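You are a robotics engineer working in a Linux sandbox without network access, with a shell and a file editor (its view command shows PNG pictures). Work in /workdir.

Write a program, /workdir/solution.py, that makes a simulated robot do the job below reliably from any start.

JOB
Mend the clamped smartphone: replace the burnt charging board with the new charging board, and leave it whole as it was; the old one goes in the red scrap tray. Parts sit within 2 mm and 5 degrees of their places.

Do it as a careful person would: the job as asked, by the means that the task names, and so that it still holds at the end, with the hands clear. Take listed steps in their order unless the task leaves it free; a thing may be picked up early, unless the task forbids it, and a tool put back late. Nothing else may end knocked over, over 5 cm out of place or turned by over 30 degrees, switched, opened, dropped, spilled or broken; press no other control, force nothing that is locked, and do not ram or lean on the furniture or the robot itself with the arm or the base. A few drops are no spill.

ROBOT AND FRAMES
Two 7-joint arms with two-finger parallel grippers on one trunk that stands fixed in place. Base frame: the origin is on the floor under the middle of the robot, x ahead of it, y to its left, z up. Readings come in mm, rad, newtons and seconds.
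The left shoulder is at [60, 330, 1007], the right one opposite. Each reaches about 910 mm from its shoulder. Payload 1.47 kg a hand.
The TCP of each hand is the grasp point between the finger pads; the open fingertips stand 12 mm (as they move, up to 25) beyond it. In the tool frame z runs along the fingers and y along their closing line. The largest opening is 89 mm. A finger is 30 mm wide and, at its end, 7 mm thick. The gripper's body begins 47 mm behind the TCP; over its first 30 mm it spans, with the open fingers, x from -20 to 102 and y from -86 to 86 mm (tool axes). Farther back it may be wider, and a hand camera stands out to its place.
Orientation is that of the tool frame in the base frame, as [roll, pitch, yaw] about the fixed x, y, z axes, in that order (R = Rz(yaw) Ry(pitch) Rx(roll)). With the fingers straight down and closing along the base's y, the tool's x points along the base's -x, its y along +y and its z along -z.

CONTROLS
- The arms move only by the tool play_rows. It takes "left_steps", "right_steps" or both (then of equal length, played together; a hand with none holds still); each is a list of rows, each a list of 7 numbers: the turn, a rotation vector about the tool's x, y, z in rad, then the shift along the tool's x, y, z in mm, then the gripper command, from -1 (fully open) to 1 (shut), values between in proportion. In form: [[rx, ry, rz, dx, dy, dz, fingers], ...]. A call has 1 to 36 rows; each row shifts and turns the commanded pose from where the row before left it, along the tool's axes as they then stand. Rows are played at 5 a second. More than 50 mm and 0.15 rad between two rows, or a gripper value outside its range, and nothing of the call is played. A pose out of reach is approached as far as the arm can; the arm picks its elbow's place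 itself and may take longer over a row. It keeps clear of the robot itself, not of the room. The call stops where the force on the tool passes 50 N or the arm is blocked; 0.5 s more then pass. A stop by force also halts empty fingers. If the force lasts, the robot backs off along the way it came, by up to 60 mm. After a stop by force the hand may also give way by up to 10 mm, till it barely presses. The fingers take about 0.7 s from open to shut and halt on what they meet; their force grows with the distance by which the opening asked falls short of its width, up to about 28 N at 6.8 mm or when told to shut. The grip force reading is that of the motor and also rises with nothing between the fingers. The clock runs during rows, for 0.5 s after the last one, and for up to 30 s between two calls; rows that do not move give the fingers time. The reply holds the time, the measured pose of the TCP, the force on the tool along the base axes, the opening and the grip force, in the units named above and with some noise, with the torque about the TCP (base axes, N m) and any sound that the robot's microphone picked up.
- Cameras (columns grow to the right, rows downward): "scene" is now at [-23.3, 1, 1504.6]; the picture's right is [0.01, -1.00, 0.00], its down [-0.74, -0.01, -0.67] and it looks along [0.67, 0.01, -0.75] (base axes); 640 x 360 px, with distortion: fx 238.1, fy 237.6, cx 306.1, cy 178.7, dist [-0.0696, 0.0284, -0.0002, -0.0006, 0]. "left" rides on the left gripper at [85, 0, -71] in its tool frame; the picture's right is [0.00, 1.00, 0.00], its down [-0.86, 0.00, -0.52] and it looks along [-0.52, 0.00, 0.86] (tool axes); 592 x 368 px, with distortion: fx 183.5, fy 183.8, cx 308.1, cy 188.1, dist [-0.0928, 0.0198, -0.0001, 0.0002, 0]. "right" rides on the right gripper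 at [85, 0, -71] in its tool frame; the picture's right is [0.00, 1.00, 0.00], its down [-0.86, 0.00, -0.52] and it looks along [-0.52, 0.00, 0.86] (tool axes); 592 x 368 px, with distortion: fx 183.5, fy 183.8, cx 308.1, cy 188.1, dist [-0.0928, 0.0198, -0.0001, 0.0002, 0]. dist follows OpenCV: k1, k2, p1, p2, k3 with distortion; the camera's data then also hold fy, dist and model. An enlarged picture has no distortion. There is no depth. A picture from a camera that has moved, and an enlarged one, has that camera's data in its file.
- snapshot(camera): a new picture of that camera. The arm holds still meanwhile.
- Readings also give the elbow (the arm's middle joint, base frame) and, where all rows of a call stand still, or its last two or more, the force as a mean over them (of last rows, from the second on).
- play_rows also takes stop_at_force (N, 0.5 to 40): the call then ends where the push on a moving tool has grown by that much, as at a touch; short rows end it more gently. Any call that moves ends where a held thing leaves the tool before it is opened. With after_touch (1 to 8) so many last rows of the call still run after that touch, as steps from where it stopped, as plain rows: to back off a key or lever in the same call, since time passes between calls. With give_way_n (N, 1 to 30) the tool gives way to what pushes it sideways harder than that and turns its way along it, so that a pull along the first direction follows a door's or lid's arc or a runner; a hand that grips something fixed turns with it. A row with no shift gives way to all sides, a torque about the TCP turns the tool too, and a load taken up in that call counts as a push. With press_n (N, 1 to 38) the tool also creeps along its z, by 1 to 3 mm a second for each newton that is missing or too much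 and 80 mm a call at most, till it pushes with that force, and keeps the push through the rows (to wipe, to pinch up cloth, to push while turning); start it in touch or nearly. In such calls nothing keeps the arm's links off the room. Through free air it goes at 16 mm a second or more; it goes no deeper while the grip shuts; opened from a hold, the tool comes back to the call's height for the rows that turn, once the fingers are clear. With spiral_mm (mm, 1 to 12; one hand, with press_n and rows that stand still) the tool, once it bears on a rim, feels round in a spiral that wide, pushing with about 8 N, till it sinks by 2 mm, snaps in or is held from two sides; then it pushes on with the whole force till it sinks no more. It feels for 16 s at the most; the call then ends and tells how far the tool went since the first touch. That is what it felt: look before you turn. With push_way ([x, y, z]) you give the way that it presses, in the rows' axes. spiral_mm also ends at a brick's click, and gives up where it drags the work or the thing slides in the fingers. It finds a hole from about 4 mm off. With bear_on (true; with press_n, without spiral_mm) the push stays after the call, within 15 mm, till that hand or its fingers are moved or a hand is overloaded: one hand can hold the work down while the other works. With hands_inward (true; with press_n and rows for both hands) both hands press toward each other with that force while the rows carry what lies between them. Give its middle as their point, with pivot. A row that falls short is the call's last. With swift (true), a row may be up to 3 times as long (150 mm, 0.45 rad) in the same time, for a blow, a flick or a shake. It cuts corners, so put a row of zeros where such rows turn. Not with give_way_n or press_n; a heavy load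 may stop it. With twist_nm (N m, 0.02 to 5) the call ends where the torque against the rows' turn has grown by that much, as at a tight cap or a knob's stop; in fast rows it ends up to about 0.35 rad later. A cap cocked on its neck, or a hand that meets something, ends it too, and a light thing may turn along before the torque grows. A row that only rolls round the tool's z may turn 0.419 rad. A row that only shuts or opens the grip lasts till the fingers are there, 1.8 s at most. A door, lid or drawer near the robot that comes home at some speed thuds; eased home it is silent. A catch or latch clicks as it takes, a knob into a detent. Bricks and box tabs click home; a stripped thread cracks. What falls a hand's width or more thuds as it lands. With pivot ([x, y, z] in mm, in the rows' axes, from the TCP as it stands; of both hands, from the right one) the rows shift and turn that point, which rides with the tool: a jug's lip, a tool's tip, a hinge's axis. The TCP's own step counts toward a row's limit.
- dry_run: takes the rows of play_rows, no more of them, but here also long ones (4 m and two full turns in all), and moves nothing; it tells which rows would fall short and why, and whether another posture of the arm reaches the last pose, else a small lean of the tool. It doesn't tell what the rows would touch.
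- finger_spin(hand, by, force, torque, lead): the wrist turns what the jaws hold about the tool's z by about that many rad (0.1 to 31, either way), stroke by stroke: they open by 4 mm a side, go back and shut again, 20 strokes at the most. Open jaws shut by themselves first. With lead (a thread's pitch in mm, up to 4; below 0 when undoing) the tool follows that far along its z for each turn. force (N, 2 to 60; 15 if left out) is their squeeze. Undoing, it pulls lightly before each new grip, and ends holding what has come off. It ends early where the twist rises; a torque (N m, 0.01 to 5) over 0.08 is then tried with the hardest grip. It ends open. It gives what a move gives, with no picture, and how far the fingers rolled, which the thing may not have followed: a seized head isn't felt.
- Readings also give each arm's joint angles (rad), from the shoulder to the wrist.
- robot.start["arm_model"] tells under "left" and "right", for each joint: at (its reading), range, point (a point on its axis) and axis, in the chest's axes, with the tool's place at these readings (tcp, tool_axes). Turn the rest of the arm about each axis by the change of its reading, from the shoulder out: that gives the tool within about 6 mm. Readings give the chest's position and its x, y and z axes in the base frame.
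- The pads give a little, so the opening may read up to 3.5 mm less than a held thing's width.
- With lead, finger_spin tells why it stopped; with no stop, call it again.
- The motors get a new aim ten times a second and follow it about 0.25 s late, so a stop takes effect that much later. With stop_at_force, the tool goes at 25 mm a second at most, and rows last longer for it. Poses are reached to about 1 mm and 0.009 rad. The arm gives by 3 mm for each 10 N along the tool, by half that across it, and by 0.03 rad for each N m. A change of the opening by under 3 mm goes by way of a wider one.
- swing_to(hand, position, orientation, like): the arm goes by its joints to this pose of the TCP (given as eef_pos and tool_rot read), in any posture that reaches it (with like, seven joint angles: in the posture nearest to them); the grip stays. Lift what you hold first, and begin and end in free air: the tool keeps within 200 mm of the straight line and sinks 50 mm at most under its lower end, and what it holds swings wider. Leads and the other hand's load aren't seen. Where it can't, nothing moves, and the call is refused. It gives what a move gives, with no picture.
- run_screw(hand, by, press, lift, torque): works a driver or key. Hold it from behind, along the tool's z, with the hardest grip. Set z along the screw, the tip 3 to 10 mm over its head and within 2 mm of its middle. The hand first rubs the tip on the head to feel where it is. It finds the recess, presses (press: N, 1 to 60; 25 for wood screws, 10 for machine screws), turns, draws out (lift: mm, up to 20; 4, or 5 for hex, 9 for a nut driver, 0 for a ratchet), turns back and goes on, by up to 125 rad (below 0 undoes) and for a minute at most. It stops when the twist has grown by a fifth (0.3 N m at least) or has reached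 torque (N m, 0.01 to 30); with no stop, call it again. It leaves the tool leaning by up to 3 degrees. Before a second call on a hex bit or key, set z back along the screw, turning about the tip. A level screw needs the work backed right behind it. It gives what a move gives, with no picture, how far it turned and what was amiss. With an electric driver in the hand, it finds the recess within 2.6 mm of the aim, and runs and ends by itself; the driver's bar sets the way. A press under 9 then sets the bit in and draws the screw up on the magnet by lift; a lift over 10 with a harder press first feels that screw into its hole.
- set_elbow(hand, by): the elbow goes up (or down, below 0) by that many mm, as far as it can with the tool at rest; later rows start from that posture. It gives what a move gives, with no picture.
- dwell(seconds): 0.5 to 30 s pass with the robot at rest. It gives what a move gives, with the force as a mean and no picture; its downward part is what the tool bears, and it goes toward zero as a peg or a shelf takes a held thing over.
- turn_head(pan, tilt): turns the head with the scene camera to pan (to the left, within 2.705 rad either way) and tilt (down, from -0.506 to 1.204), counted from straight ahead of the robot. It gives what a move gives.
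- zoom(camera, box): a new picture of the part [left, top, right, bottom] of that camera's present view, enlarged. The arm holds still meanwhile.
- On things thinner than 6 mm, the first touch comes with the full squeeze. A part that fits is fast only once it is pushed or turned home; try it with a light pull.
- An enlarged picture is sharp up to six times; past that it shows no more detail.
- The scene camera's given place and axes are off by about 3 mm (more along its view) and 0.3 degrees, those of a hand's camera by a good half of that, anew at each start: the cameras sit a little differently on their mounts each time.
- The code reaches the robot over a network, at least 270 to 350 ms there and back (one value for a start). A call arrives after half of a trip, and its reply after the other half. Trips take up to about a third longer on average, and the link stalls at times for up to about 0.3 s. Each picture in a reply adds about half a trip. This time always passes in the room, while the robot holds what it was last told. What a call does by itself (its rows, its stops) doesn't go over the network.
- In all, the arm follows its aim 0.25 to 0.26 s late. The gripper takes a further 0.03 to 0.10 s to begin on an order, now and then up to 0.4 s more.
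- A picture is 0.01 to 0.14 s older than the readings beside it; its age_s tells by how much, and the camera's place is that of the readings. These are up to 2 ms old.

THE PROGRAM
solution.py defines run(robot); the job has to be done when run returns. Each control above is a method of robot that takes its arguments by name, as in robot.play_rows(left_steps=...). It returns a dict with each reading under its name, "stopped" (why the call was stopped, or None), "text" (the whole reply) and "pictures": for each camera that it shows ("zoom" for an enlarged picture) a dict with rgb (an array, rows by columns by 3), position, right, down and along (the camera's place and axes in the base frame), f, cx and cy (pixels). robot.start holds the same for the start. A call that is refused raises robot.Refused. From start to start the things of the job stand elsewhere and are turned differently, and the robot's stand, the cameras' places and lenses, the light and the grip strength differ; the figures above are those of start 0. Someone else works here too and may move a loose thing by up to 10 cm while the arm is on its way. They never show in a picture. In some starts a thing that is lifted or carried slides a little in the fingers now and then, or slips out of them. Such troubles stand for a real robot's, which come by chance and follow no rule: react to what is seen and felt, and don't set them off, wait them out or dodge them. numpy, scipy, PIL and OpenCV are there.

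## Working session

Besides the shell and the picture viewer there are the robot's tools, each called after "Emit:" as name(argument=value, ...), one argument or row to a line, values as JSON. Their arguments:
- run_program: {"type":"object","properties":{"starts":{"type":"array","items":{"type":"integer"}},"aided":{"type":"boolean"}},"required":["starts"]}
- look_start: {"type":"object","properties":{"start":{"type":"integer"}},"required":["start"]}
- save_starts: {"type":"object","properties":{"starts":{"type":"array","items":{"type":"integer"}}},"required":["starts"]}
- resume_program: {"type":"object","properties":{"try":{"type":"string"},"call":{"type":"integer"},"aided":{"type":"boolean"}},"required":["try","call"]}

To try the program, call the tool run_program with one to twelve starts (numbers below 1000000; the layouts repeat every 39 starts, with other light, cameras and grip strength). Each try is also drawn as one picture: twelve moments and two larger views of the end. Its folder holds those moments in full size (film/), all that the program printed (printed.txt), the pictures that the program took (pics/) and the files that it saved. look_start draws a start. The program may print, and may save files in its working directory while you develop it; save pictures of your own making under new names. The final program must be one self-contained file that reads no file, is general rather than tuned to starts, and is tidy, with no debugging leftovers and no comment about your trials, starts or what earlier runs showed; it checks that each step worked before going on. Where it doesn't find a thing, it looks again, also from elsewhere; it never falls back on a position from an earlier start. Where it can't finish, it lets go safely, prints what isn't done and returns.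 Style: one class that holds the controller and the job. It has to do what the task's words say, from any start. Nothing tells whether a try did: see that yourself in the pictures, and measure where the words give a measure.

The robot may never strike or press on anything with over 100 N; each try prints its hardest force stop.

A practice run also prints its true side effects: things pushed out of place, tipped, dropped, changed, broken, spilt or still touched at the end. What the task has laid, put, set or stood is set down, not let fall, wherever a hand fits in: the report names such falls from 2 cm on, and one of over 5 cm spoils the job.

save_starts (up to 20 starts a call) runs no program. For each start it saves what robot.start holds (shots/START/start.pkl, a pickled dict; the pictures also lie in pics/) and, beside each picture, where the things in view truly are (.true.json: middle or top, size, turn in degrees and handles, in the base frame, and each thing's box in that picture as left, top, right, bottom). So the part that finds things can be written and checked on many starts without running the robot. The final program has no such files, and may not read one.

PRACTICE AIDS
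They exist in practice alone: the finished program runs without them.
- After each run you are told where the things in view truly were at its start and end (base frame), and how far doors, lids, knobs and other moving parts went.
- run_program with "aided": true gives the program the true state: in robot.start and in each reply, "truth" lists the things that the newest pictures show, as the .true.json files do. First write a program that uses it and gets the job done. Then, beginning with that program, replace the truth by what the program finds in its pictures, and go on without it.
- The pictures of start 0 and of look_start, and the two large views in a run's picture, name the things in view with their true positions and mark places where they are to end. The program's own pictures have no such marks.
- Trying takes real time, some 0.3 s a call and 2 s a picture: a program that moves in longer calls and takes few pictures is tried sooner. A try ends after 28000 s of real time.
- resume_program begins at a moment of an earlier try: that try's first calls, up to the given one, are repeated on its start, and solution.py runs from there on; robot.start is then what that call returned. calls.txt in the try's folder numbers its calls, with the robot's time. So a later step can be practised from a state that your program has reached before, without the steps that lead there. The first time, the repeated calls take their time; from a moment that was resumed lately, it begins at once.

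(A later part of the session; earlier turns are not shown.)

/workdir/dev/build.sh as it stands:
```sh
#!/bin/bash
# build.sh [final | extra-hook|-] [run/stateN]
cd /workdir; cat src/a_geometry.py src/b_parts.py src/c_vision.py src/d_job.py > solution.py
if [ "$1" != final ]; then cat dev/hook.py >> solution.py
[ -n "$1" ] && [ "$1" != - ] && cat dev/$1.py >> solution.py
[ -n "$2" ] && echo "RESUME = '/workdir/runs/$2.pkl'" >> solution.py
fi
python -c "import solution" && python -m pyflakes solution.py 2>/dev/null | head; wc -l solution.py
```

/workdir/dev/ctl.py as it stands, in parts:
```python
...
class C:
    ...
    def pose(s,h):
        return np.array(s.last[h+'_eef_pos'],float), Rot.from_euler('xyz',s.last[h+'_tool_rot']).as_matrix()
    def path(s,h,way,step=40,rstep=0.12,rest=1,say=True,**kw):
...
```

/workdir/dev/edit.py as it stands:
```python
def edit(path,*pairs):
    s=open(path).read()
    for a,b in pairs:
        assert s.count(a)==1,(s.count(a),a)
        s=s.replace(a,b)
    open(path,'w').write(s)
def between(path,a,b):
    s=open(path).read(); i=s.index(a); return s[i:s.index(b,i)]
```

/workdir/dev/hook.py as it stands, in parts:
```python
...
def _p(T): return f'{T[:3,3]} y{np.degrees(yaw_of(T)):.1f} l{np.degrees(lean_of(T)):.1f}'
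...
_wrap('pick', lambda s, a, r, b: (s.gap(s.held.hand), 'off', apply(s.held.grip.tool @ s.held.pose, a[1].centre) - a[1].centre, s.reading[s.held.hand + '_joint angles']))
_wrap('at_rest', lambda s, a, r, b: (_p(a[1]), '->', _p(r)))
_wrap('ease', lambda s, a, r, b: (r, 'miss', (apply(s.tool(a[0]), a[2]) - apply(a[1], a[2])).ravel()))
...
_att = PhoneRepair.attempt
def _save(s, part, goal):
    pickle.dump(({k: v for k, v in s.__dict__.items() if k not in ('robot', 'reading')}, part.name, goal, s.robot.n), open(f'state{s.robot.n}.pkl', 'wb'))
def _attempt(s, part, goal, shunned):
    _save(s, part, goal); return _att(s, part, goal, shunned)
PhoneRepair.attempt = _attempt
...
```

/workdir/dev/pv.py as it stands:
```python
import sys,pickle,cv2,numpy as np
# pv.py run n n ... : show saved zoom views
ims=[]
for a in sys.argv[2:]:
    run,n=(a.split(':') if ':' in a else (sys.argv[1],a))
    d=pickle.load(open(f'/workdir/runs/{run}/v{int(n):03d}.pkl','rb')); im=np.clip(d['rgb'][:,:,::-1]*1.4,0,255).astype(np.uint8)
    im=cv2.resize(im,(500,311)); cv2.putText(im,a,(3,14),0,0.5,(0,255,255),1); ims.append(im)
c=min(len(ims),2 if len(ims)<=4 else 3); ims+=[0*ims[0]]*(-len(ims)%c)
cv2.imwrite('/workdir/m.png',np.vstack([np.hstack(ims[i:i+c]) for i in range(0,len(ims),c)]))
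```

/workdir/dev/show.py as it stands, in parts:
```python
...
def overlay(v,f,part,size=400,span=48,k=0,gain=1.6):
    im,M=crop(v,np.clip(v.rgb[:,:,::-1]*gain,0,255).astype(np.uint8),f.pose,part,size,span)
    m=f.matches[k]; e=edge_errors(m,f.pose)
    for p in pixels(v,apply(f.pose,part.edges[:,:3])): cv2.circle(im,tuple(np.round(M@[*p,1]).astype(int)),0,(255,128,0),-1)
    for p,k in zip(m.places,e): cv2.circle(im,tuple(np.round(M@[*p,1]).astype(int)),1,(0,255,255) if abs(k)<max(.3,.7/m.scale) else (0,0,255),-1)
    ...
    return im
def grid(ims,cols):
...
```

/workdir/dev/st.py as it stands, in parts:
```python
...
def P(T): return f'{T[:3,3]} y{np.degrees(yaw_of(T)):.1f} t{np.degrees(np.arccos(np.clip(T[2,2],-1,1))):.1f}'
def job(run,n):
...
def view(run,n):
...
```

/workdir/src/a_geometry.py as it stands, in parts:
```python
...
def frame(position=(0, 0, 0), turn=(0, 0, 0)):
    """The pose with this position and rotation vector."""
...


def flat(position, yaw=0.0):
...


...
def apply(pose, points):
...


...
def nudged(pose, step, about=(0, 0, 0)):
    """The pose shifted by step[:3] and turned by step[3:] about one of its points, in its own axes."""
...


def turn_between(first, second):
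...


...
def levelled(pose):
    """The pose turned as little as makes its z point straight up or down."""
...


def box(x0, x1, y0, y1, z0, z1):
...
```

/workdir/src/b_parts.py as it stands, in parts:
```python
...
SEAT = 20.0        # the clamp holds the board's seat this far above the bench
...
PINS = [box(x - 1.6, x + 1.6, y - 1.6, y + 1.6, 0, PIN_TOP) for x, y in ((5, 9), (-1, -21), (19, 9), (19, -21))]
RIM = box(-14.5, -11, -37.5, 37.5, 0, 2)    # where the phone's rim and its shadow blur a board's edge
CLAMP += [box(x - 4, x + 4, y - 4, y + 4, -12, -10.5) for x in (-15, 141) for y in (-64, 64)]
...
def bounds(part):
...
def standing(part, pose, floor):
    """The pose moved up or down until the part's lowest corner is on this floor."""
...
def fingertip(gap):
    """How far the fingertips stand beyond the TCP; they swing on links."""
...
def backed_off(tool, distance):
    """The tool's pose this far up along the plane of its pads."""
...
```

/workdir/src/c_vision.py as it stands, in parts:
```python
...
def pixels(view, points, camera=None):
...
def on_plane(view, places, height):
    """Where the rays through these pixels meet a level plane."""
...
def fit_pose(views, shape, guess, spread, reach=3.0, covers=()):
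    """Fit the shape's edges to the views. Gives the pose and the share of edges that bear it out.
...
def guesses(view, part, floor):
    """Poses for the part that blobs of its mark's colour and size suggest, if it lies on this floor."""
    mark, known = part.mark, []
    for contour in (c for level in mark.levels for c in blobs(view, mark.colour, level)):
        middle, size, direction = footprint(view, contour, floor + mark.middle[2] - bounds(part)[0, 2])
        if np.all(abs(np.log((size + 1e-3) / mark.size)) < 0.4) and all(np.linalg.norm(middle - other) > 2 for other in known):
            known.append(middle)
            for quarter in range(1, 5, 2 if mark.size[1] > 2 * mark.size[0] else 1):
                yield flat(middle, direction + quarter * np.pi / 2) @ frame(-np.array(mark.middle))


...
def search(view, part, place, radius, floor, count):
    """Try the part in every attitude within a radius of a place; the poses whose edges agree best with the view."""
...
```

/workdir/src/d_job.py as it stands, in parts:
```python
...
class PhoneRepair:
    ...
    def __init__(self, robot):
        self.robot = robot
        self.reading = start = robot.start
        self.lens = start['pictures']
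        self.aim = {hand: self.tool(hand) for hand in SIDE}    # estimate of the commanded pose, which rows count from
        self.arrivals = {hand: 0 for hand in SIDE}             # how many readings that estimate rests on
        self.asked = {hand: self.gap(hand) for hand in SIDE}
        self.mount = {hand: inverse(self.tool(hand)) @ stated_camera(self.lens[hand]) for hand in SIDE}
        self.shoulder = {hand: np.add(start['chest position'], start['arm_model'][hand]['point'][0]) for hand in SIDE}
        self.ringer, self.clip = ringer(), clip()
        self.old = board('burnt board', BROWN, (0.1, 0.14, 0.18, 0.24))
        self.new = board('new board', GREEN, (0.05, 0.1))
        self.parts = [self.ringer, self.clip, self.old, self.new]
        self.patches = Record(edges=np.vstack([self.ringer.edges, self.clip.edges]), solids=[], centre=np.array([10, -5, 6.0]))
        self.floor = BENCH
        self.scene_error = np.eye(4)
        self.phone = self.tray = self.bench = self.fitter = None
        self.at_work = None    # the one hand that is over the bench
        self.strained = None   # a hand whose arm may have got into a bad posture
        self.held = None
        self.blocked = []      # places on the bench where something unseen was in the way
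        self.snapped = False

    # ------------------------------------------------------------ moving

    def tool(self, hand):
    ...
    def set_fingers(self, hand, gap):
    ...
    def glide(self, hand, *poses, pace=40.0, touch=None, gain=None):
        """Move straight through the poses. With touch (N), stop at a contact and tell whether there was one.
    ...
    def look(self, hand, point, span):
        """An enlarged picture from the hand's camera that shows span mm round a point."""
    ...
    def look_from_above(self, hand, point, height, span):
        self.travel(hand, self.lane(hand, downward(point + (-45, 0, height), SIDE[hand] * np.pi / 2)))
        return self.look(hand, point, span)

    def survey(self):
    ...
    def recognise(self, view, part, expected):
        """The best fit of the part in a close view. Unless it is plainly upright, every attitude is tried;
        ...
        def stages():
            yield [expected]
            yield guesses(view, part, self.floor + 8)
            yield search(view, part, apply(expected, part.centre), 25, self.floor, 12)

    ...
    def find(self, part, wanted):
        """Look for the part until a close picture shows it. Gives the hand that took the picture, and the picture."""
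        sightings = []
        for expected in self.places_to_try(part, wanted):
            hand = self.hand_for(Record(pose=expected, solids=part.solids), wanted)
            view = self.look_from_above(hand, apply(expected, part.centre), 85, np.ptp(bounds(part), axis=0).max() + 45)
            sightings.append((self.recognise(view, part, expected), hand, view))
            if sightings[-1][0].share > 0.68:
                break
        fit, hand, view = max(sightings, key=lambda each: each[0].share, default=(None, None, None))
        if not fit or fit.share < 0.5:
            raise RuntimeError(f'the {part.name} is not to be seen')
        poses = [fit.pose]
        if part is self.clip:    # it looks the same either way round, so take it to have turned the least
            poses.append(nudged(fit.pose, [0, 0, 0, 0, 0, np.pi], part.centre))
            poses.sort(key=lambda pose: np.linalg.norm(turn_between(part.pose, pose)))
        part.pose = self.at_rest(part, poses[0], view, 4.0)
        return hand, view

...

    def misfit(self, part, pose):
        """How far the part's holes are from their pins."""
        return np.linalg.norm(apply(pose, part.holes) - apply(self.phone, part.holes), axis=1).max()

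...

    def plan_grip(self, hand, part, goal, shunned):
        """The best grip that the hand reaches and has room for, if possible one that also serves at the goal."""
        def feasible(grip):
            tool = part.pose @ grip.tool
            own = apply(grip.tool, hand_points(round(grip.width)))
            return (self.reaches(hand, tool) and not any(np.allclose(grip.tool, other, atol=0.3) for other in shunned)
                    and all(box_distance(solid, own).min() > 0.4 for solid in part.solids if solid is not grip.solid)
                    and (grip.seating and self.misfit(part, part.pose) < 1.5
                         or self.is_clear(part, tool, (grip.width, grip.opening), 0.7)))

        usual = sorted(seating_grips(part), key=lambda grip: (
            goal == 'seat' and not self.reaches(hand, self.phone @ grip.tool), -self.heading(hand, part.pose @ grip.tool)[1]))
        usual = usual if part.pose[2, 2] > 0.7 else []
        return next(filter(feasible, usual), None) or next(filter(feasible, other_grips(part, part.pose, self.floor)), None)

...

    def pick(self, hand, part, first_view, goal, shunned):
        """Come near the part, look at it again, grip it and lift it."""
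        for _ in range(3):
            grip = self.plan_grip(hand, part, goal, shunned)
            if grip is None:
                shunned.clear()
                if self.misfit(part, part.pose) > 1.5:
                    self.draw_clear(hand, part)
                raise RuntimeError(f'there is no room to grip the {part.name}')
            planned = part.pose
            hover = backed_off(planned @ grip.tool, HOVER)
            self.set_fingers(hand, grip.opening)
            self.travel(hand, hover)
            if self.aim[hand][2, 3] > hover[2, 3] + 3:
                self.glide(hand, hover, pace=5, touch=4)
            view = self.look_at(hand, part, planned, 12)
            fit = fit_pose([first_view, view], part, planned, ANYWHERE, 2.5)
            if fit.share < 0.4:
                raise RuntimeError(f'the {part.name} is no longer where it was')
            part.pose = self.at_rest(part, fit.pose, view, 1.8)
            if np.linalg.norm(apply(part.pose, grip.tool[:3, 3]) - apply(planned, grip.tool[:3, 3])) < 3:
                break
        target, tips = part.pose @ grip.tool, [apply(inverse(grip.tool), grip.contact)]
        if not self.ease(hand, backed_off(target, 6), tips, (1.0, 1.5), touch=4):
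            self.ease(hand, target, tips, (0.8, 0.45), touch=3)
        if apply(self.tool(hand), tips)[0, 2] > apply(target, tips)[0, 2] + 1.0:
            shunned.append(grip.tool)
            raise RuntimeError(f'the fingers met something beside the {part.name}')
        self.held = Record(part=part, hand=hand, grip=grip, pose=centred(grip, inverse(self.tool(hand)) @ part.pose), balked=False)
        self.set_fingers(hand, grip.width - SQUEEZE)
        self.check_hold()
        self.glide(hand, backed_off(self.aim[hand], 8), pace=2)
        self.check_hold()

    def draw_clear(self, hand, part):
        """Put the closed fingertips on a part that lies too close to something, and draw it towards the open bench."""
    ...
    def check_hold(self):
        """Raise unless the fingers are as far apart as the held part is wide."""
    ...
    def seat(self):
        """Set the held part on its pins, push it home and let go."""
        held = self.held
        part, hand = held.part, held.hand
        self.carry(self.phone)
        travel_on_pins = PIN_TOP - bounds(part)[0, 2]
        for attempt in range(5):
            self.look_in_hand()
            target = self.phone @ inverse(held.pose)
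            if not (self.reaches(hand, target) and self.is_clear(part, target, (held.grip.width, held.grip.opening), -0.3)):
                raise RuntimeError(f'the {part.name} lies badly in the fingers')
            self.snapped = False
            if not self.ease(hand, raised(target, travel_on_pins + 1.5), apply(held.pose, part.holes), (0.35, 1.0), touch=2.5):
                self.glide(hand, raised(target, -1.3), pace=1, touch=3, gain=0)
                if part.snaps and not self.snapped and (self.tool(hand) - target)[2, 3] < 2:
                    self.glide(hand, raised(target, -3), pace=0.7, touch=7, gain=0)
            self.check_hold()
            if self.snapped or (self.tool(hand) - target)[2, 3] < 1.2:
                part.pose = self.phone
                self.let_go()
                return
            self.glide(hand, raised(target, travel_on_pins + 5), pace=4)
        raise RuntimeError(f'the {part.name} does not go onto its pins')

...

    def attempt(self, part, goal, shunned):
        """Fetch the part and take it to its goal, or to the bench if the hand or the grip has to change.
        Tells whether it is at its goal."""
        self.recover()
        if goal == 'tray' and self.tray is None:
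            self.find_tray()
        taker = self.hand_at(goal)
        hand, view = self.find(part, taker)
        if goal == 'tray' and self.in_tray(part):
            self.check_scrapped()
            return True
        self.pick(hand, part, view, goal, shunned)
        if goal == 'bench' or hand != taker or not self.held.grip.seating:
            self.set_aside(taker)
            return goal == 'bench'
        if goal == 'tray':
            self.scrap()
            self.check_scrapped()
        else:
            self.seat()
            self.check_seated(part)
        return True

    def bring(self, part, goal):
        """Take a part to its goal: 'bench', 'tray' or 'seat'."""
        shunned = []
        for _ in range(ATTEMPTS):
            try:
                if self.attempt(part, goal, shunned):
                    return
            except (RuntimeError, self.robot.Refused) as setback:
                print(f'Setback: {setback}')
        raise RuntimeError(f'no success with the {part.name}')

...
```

View /workdir/m.png

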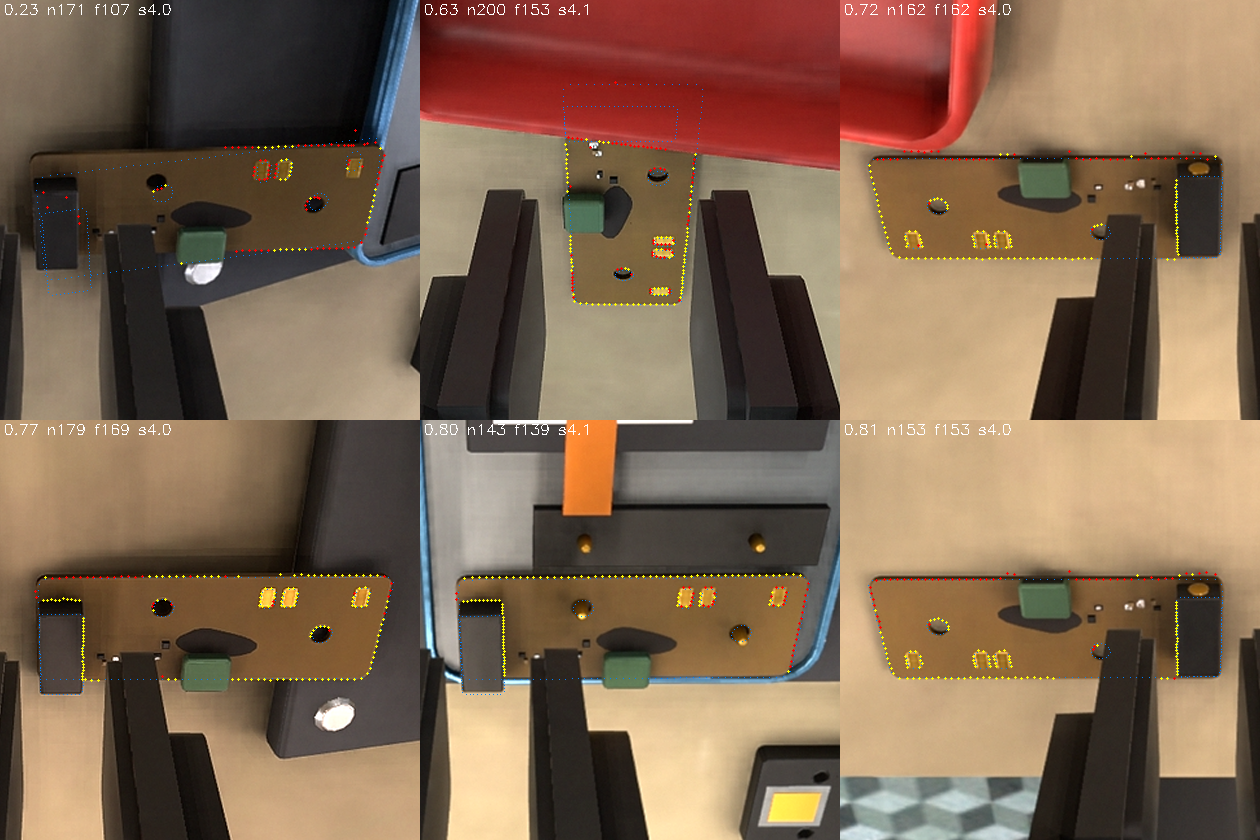

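```bash
cd /workdir; python - <<'E'
import sys; sys.path.insert(0,'dev')
from edit import *
p='src/d_job.py'
edit(p,
(between(p,"        poses = [fit.pose]\n        if part is self.clip","    def misfit"),'''        if part is self.clip and np.linalg.norm(turn_between(part.pose, fit.pose)) > np.pi / 2:
            fit.pose = nudged(fit.pose, [0, 0, 0, 0, 0, np.pi], part.centre)    # it is the same either way round
        part.pose = self.at_rest(part, fit, view, 5.0)
        return hand, view

    def at_rest(self, part, free, view, doubt):
        """The part's pose from a free fit. If it seems to lie on the bench, or within doubt of its seat's height,
        it is fitted again at just that height, and that pose holds if the view bears it out."""
        centre = apply(free.pose, part.centre)
        lying = free.pose if free.pose[2, 2] < 0 else levelled(free.pose)
        if np.linalg.norm(turn_between(free.pose, lying)) < 0.2:
            for base, limit in ((self.floor, 5.0), (self.floor + SEAT + part.base[0, 2], doubt)):
                height = apply(standing(part, lying, base), part.centre)[2]
                if abs(centre[2] - height) < limit:
                    guess = frame(on_plane(view, pixels(view, centre), height) - apply(lying, part.centre)) @ lying
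                    fit = fit_pose([view], part, guess, [2, 2, 0.01, 1e-4, 1e-4, 0.1], 1.0)
                    if fit.share > 0.85 * free.share:
                        return fit.pose
        return free.pose

'''),
("part.pose = self.at_rest(part, fit.pose, view, 1.8)","part.pose = self.at_rest(part, fit, view, 1.8)"),
("        self.snapped = False\n\n    # ---","        self.stops = []        # poses in which the fingers met something on their way to the present part\n        self.snapped = False\n\n    # ---"),
("    def plan_grip(self, hand, part, goal, shunned):\n","""    def was_stopped(self, tool, gap):
        \"\"\"Whether the fingertips have already met something on their way to about this pose.\"\"\"
        tip = (0, 0, fingertip(gap))
        offsets = [apply(stop, tip) - apply(tool, tip) for stop in self.stops if abs(stop[:3, 1] @ tool[:3, 1]) > 0.9]
        return any(np.linalg.norm(offset[:2]) < 6 and offset[2] > -0.5 for offset in offsets)

    def plan_grip(self, hand, part, goal):
"""),
("not any(np.allclose(grip.tool, other, atol=0.3) for other in shunned)","not self.was_stopped(tool, grip.opening)"),
("def pick(self, hand, part, first_view, goal, shunned):","def pick(self, hand, part, first_view, goal):"),
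("""            grip = self.plan_grip(hand, part, goal, shunned)
            if grip is None:
                shunned.clear()
""","""            grip = self.plan_grip(hand, part, goal) if len(self.stops) < 3 else None
            if grip is None:
                self.stops = []
"""),
("            shunned.append(grip.tool)\n","            self.stops.append(self.tool(hand))\n"),
("""        self.glide(hand, backed_off(self.aim[hand], 8), pace=2)
        self.check_hold()
""","""        self.glide(hand, backed_off(self.aim[hand], 8), pace=2)
        self.check_hold()
        self.stops = []
"""),
("def attempt(self, part, goal, shunned):","def attempt(self, part, goal):"),
("self.pick(hand, part, view, goal, shunned)","self.pick(hand, part, view, goal)"),
("        shunned = []\n",""),
("self.attempt(part, goal, shunned)","self.attempt(part, goal)"),
("            if self.snapped or (self.tool(hand) - target)[2, 3] < 1.2:\n","            if self.snapped or (self.tool(hand) - target)[2, 3] < 1.2 and (attempt > 1 or not part.snaps):\n"),
("PIN_TOP - bounds(part)[0, 2]","PIN_TOP - part.base[0, 2]"),
)
edit('src/c_vision.py',("mark.middle[2] - bounds(part)[0, 2])","mark.middle[2] - part.base[0, 2])"))
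edit('dev/hook.py',("def _attempt(s, part, goal, shunned):\n    _save(s, part, goal); return _att(s, part, goal, shunned)","def _attempt(s, part, goal):\n    _save(s, part, goal); return _att(s, part, goal)"),("(_p(a[1]), '->', _p(r))","(_p(a[1].pose), round(a[1].share, 2), '->', _p(r))"))
E
timeout 500 python dev/trec.py "02[0-5]_*" . | grep -c . ; timeout 500 python dev/trec.py "02[0-5]_*" . | grep "<<<<\|NONE\|tilt 1[0-9][0-9]"
```

```text
112
23_start18 73 ringe 0.78>0.78 [ 0.4 -0.3 -0.3] tilt 179/180 4s 
23_start18 150 burnt 0.79>0.79 [ 0.1 -0.  -0.6] tilt 176/176 5s 
23_start20 103 flex  0.85>0.85 [-0.4 -0.2  0.6] tilt 179/180 3s 
23_start20 164 burnt 0.81>0.81 [ 0.1 -2.6  2.6] tilt 1/0 0s <<<<
23_start21 95 ringe 0.81>0.82 [-0.6  0.9  1.2] tilt 179/180 3s 
23_start21 166 burnt 0.80>0.81 [-1.6 -2.1  4.5] tilt 3/0 0s <<<<
23_start21 192 burnt 0.88>0.88 [ 0.1 -3.   3.3] tilt 1/0 0s <<<<
23_start21 254 flex  0.85>0.85 [ 1.5 -1.8 -4.2] tilt 179/180 3s <<<<
23_start21 311 ringe 0.81>0.81 [-3.7  6.8 12.2] tilt 17/0 0s <<<<
23_start22 103 ringe 0.77>0.77 [-0.7  0.2  1.5] tilt 178/180 3s 
25_start23 193 burnt 0.78>0.77 [ 0.1 -0.1  0.3] tilt 168/168 4s 
25_start23 212 burnt 0.83>0.83 [-0.   0.7 -0.2] tilt 176/176 0s 
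25_start25 75 ringe 0.77>0.18 [ 23.7 -21.2  13.9] tilt 107/180 3s <<<<
25_start25 307 burnt 0.70>0.60 [-2.  -3.5  8. ] tilt 14/17 5s <<<<
25_start25 336 burnt 0.82>0.82 [ 0.8  0.2 -0.7] tilt 176/176 5s 
25_start26 190 burnt 0.74>0.71 [-1.8 -3.  21.3] tilt 47/99 5s <<<<
25_start28 92 burnt 0.73>0.89 [-0.5 -0.9  3.2] tilt 1/0 0s <<<<
```

```bash
cd /workdir; cat > /tmp/t.py <<'E'
exec(open('dev/st.py').read())
j=job('025_start28',91); v=view('025_start28',92); part=j.old
free=j.recognise(v,part,j.phone); print(P(free.pose),free.share)
centre = apply(free.pose, part.centre); lying=levelled(free.pose); height=j.floor+21
guess = frame(on_plane(v, pixels(v, centre), height) - apply(lying, part.centre)) @ lying
for r in (1,1.5,2,3):
    f=fit_pose([v], part, guess, [2, 2, 0.01, 1e-4, 1e-4, 0.1], r); print(r,P(f.pose),f.share)
ims=[overlay(v,free,part,420,40),overlay(v,f,part,420,40)]
j=job('025_start25',75); v=view('025_start25',75); part=j.ringer
for l in open('runs/025_start25/printed.txt'):
    if l.startswith('#75 '): print(l[:170])
plain=has_plain_back
has_plain_back=lambda *a: True
l=[l for l in open('runs/025_start25/printed.txt') if l.startswith('#75 ') and ' find ' in l][0]
mid=np.array(re.search(r'\(\[(\d[^\]]*)\], \S+, \S+\)\)',l)[1].split(','),float)
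f=j.recognise(v,part,flat((*mid[:2],745))@frame(-part.centre)); print(P(f.pose),f.share,plain(v,part,f.pose))
ims.append(overlay(v,f,part,420,30))
grid(ims,3)
E
python /tmp/t.py
```

```text
[ 619.84 -110.95  763.21] y-0.0 t1.5 0.8940397350993378
1 [ 620.88 -109.5   760.42] y0.4 t0.0 0.5886524822695035
1.5 [ 620.87 -109.57  760.42] y0.4 t0.0 0.5874125874125874
2 [ 620.87 -109.58  760.42] y0.4 t0.0 0.5944055944055944
3 [ 620.86 -109.58  760.42] y0.4 t0.0 0.5944055944055944
#75 t142.6 recognise (np.float64(0.77), '[580.2  -11.49 745.37] y-1.1 l1.3', np.False_) [0.0, 0.0, 0.16, 0.92, 0.0, 0.0, 0.27, 0.92]

#75 t142.6 at_rest ('[580.2  -11.49 745.37] y-1.1 l1.3', '->', '[579.97 -11.4  746.21] y-0.8 l0.0') [0.94]

#75 t142.6 find ('ringer', 'right', '[579.97 -11.4  746.21] y-0.8 l0.0', array([570.7 , -30.78, 742.56]), ([570.0, -31.0, 742.0], -91.0, 180)) [0.0, 0.16, 0.92, 0.0, 0.0,
#75 t142.6 plan_grip (False, 1, np.float64(6.3), 17, array([ -0.58, -19.5 ,   2.21]), '[580.48 -30.91 768.91] y179.2 l22.9', 614) 

[580.2  -11.49 745.37] y-1.1 t178.7 0.77 True
```

View /workdir/m.png

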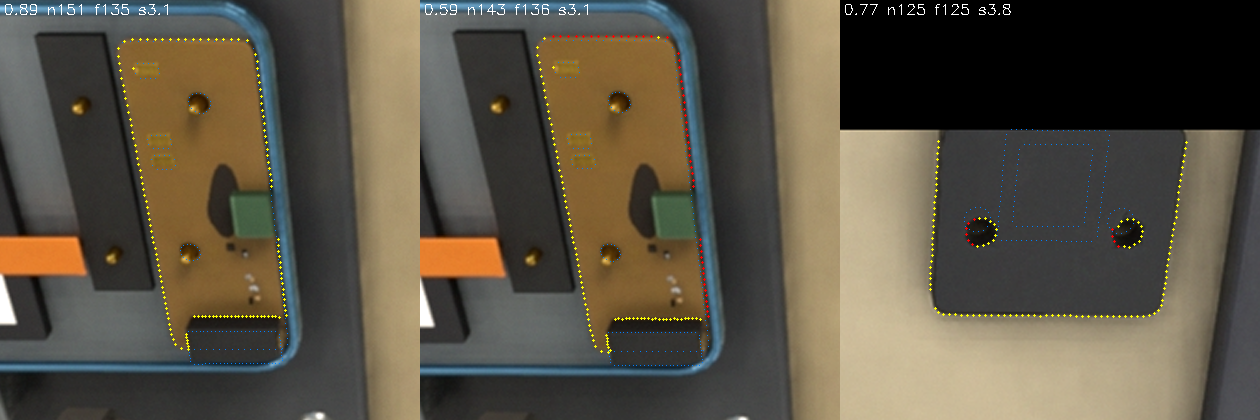

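```bash
cd /workdir; python - <<'E'
import sys; sys.path.insert(0,'dev')
from edit import *
p='src/d_job.py'
edit(p,("if fit.share > 0.85 * free.share:","if fit.share > free.share * (0.6 if self.misfit(part, fit.pose) < 1.5 else 0.85):"),
("""            yield [expected]
            yield guesses(view, part, self.floor + 8)
""","""            yield [expected, *guesses(view, part, self.floor + 8)]
"""))
edit('src/b_parts.py',("RIM = box(-14.5, -11,","RIM = box(-14.5, -10.3,"))
E
timeout 500 python dev/trec.py "02[0-5]_*" . | grep "<<<<\|NONE"; dev/build.sh x_drop
```

```text
23_start20 164 burnt 0.81>0.81 [ 0.1 -2.6  2.6] tilt 1/0 0s <<<<
23_start21 166 burnt 0.80>0.81 [-1.6 -2.1  4.5] tilt 3/0 0s <<<<
23_start21 192 burnt 0.88>0.88 [ 0.1 -3.   3.3] tilt 1/0 0s <<<<
23_start21 254 flex  0.85>0.85 [ 1.5 -1.8 -4.2] tilt 179/180 4s <<<<
25_start25 75 ringe 0.77>0.18 [ 23.7 -21.2  13.9] tilt 107/180 3s <<<<
25_start25 307 burnt 0.70>0.60 [-2.  -3.5  8. ] tilt 14/17 4s <<<<
25_start26 190 burnt 0.74>0.71 [-1.8 -3.  21.3] tilt 47/99 3s <<<<
1446 solution.py
```

```bash
cd /workdir; python dev/pv.py x 023_start21:166 025_start25:307 025_start26:190 023_start21:254
```

```text
(no output)
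```

View /workdir/m.png

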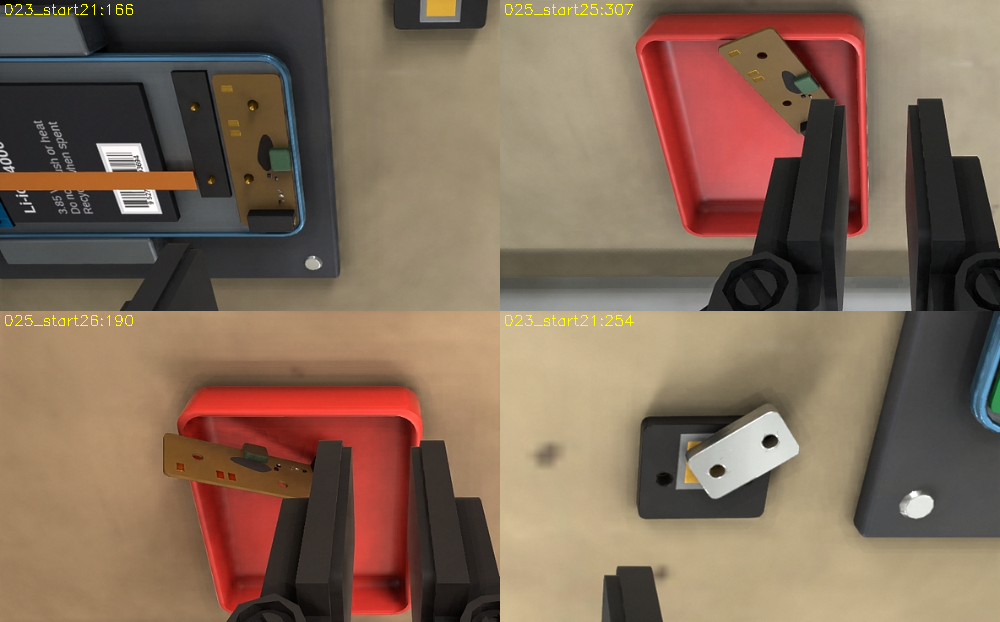

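```bash
cd /workdir; cat > /tmp/t.py <<'E'
exec(open('dev/st.py').read())
j=job('023_start21',165); v=view('023_start21',166); part=j.old
free=j.recognise(v,part,j.phone); print(P(free.pose),free.share, P(j.phone))
centre = apply(free.pose, part.centre); lying=levelled(free.pose); height=j.floor+21
guess = frame(on_plane(v, pixels(v, centre), height) - apply(lying, part.centre)) @ lying
for r in (1,2):
    f=fit_pose([v], part, guess, [2, 2, 0.01, 1e-4, 1e-4, 0.1], r); print(r,P(f.pose),f.share,j.misfit(part,f.pose))
ims=[overlay(v,free,part,600,40),overlay(v,f,part,600,40)]
grid(ims,2)
E
python /tmp/t.py
```

```text
[618.7  -62.22 764.46] y-0.9 t2.6 0.8054054054054054 [619.97 -60.01 760.19] y-0.1 t0.0
1 [620.35 -60.11 760.19] y-0.1 t0.0 0.8206896551724138 0.4033101009495108
2 [620.35 -60.11 760.19] y-0.1 t0.0 0.8137931034482758 0.4059156472325776
```

View /workdir/m.png

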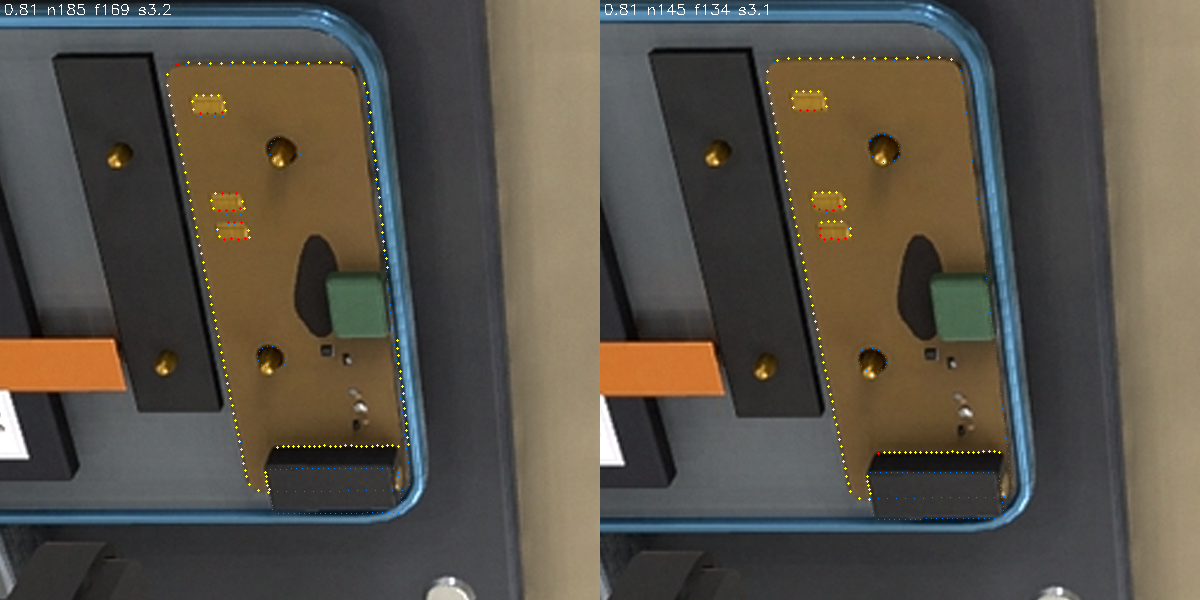

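```bash
cd /workdir; python - <<'E'
import sys; sys.path.insert(0,'dev')
from edit import *
p='src/d_job.py'
edit(p,("self.at_rest(part, fit, view, 5.0)","self.at_rest(part, fit, view, 7.0)"),
("SIDE[hand] * np.pi / 2)))\n        return self.look(hand, point, span)","SIDE[hand] * np.pi / 2)))\n        self.set_fingers(hand, 80)\n        return self.look(hand, point, span)"))
E
dev/build.sh x_drop
```

```text
1447 solution.py
```

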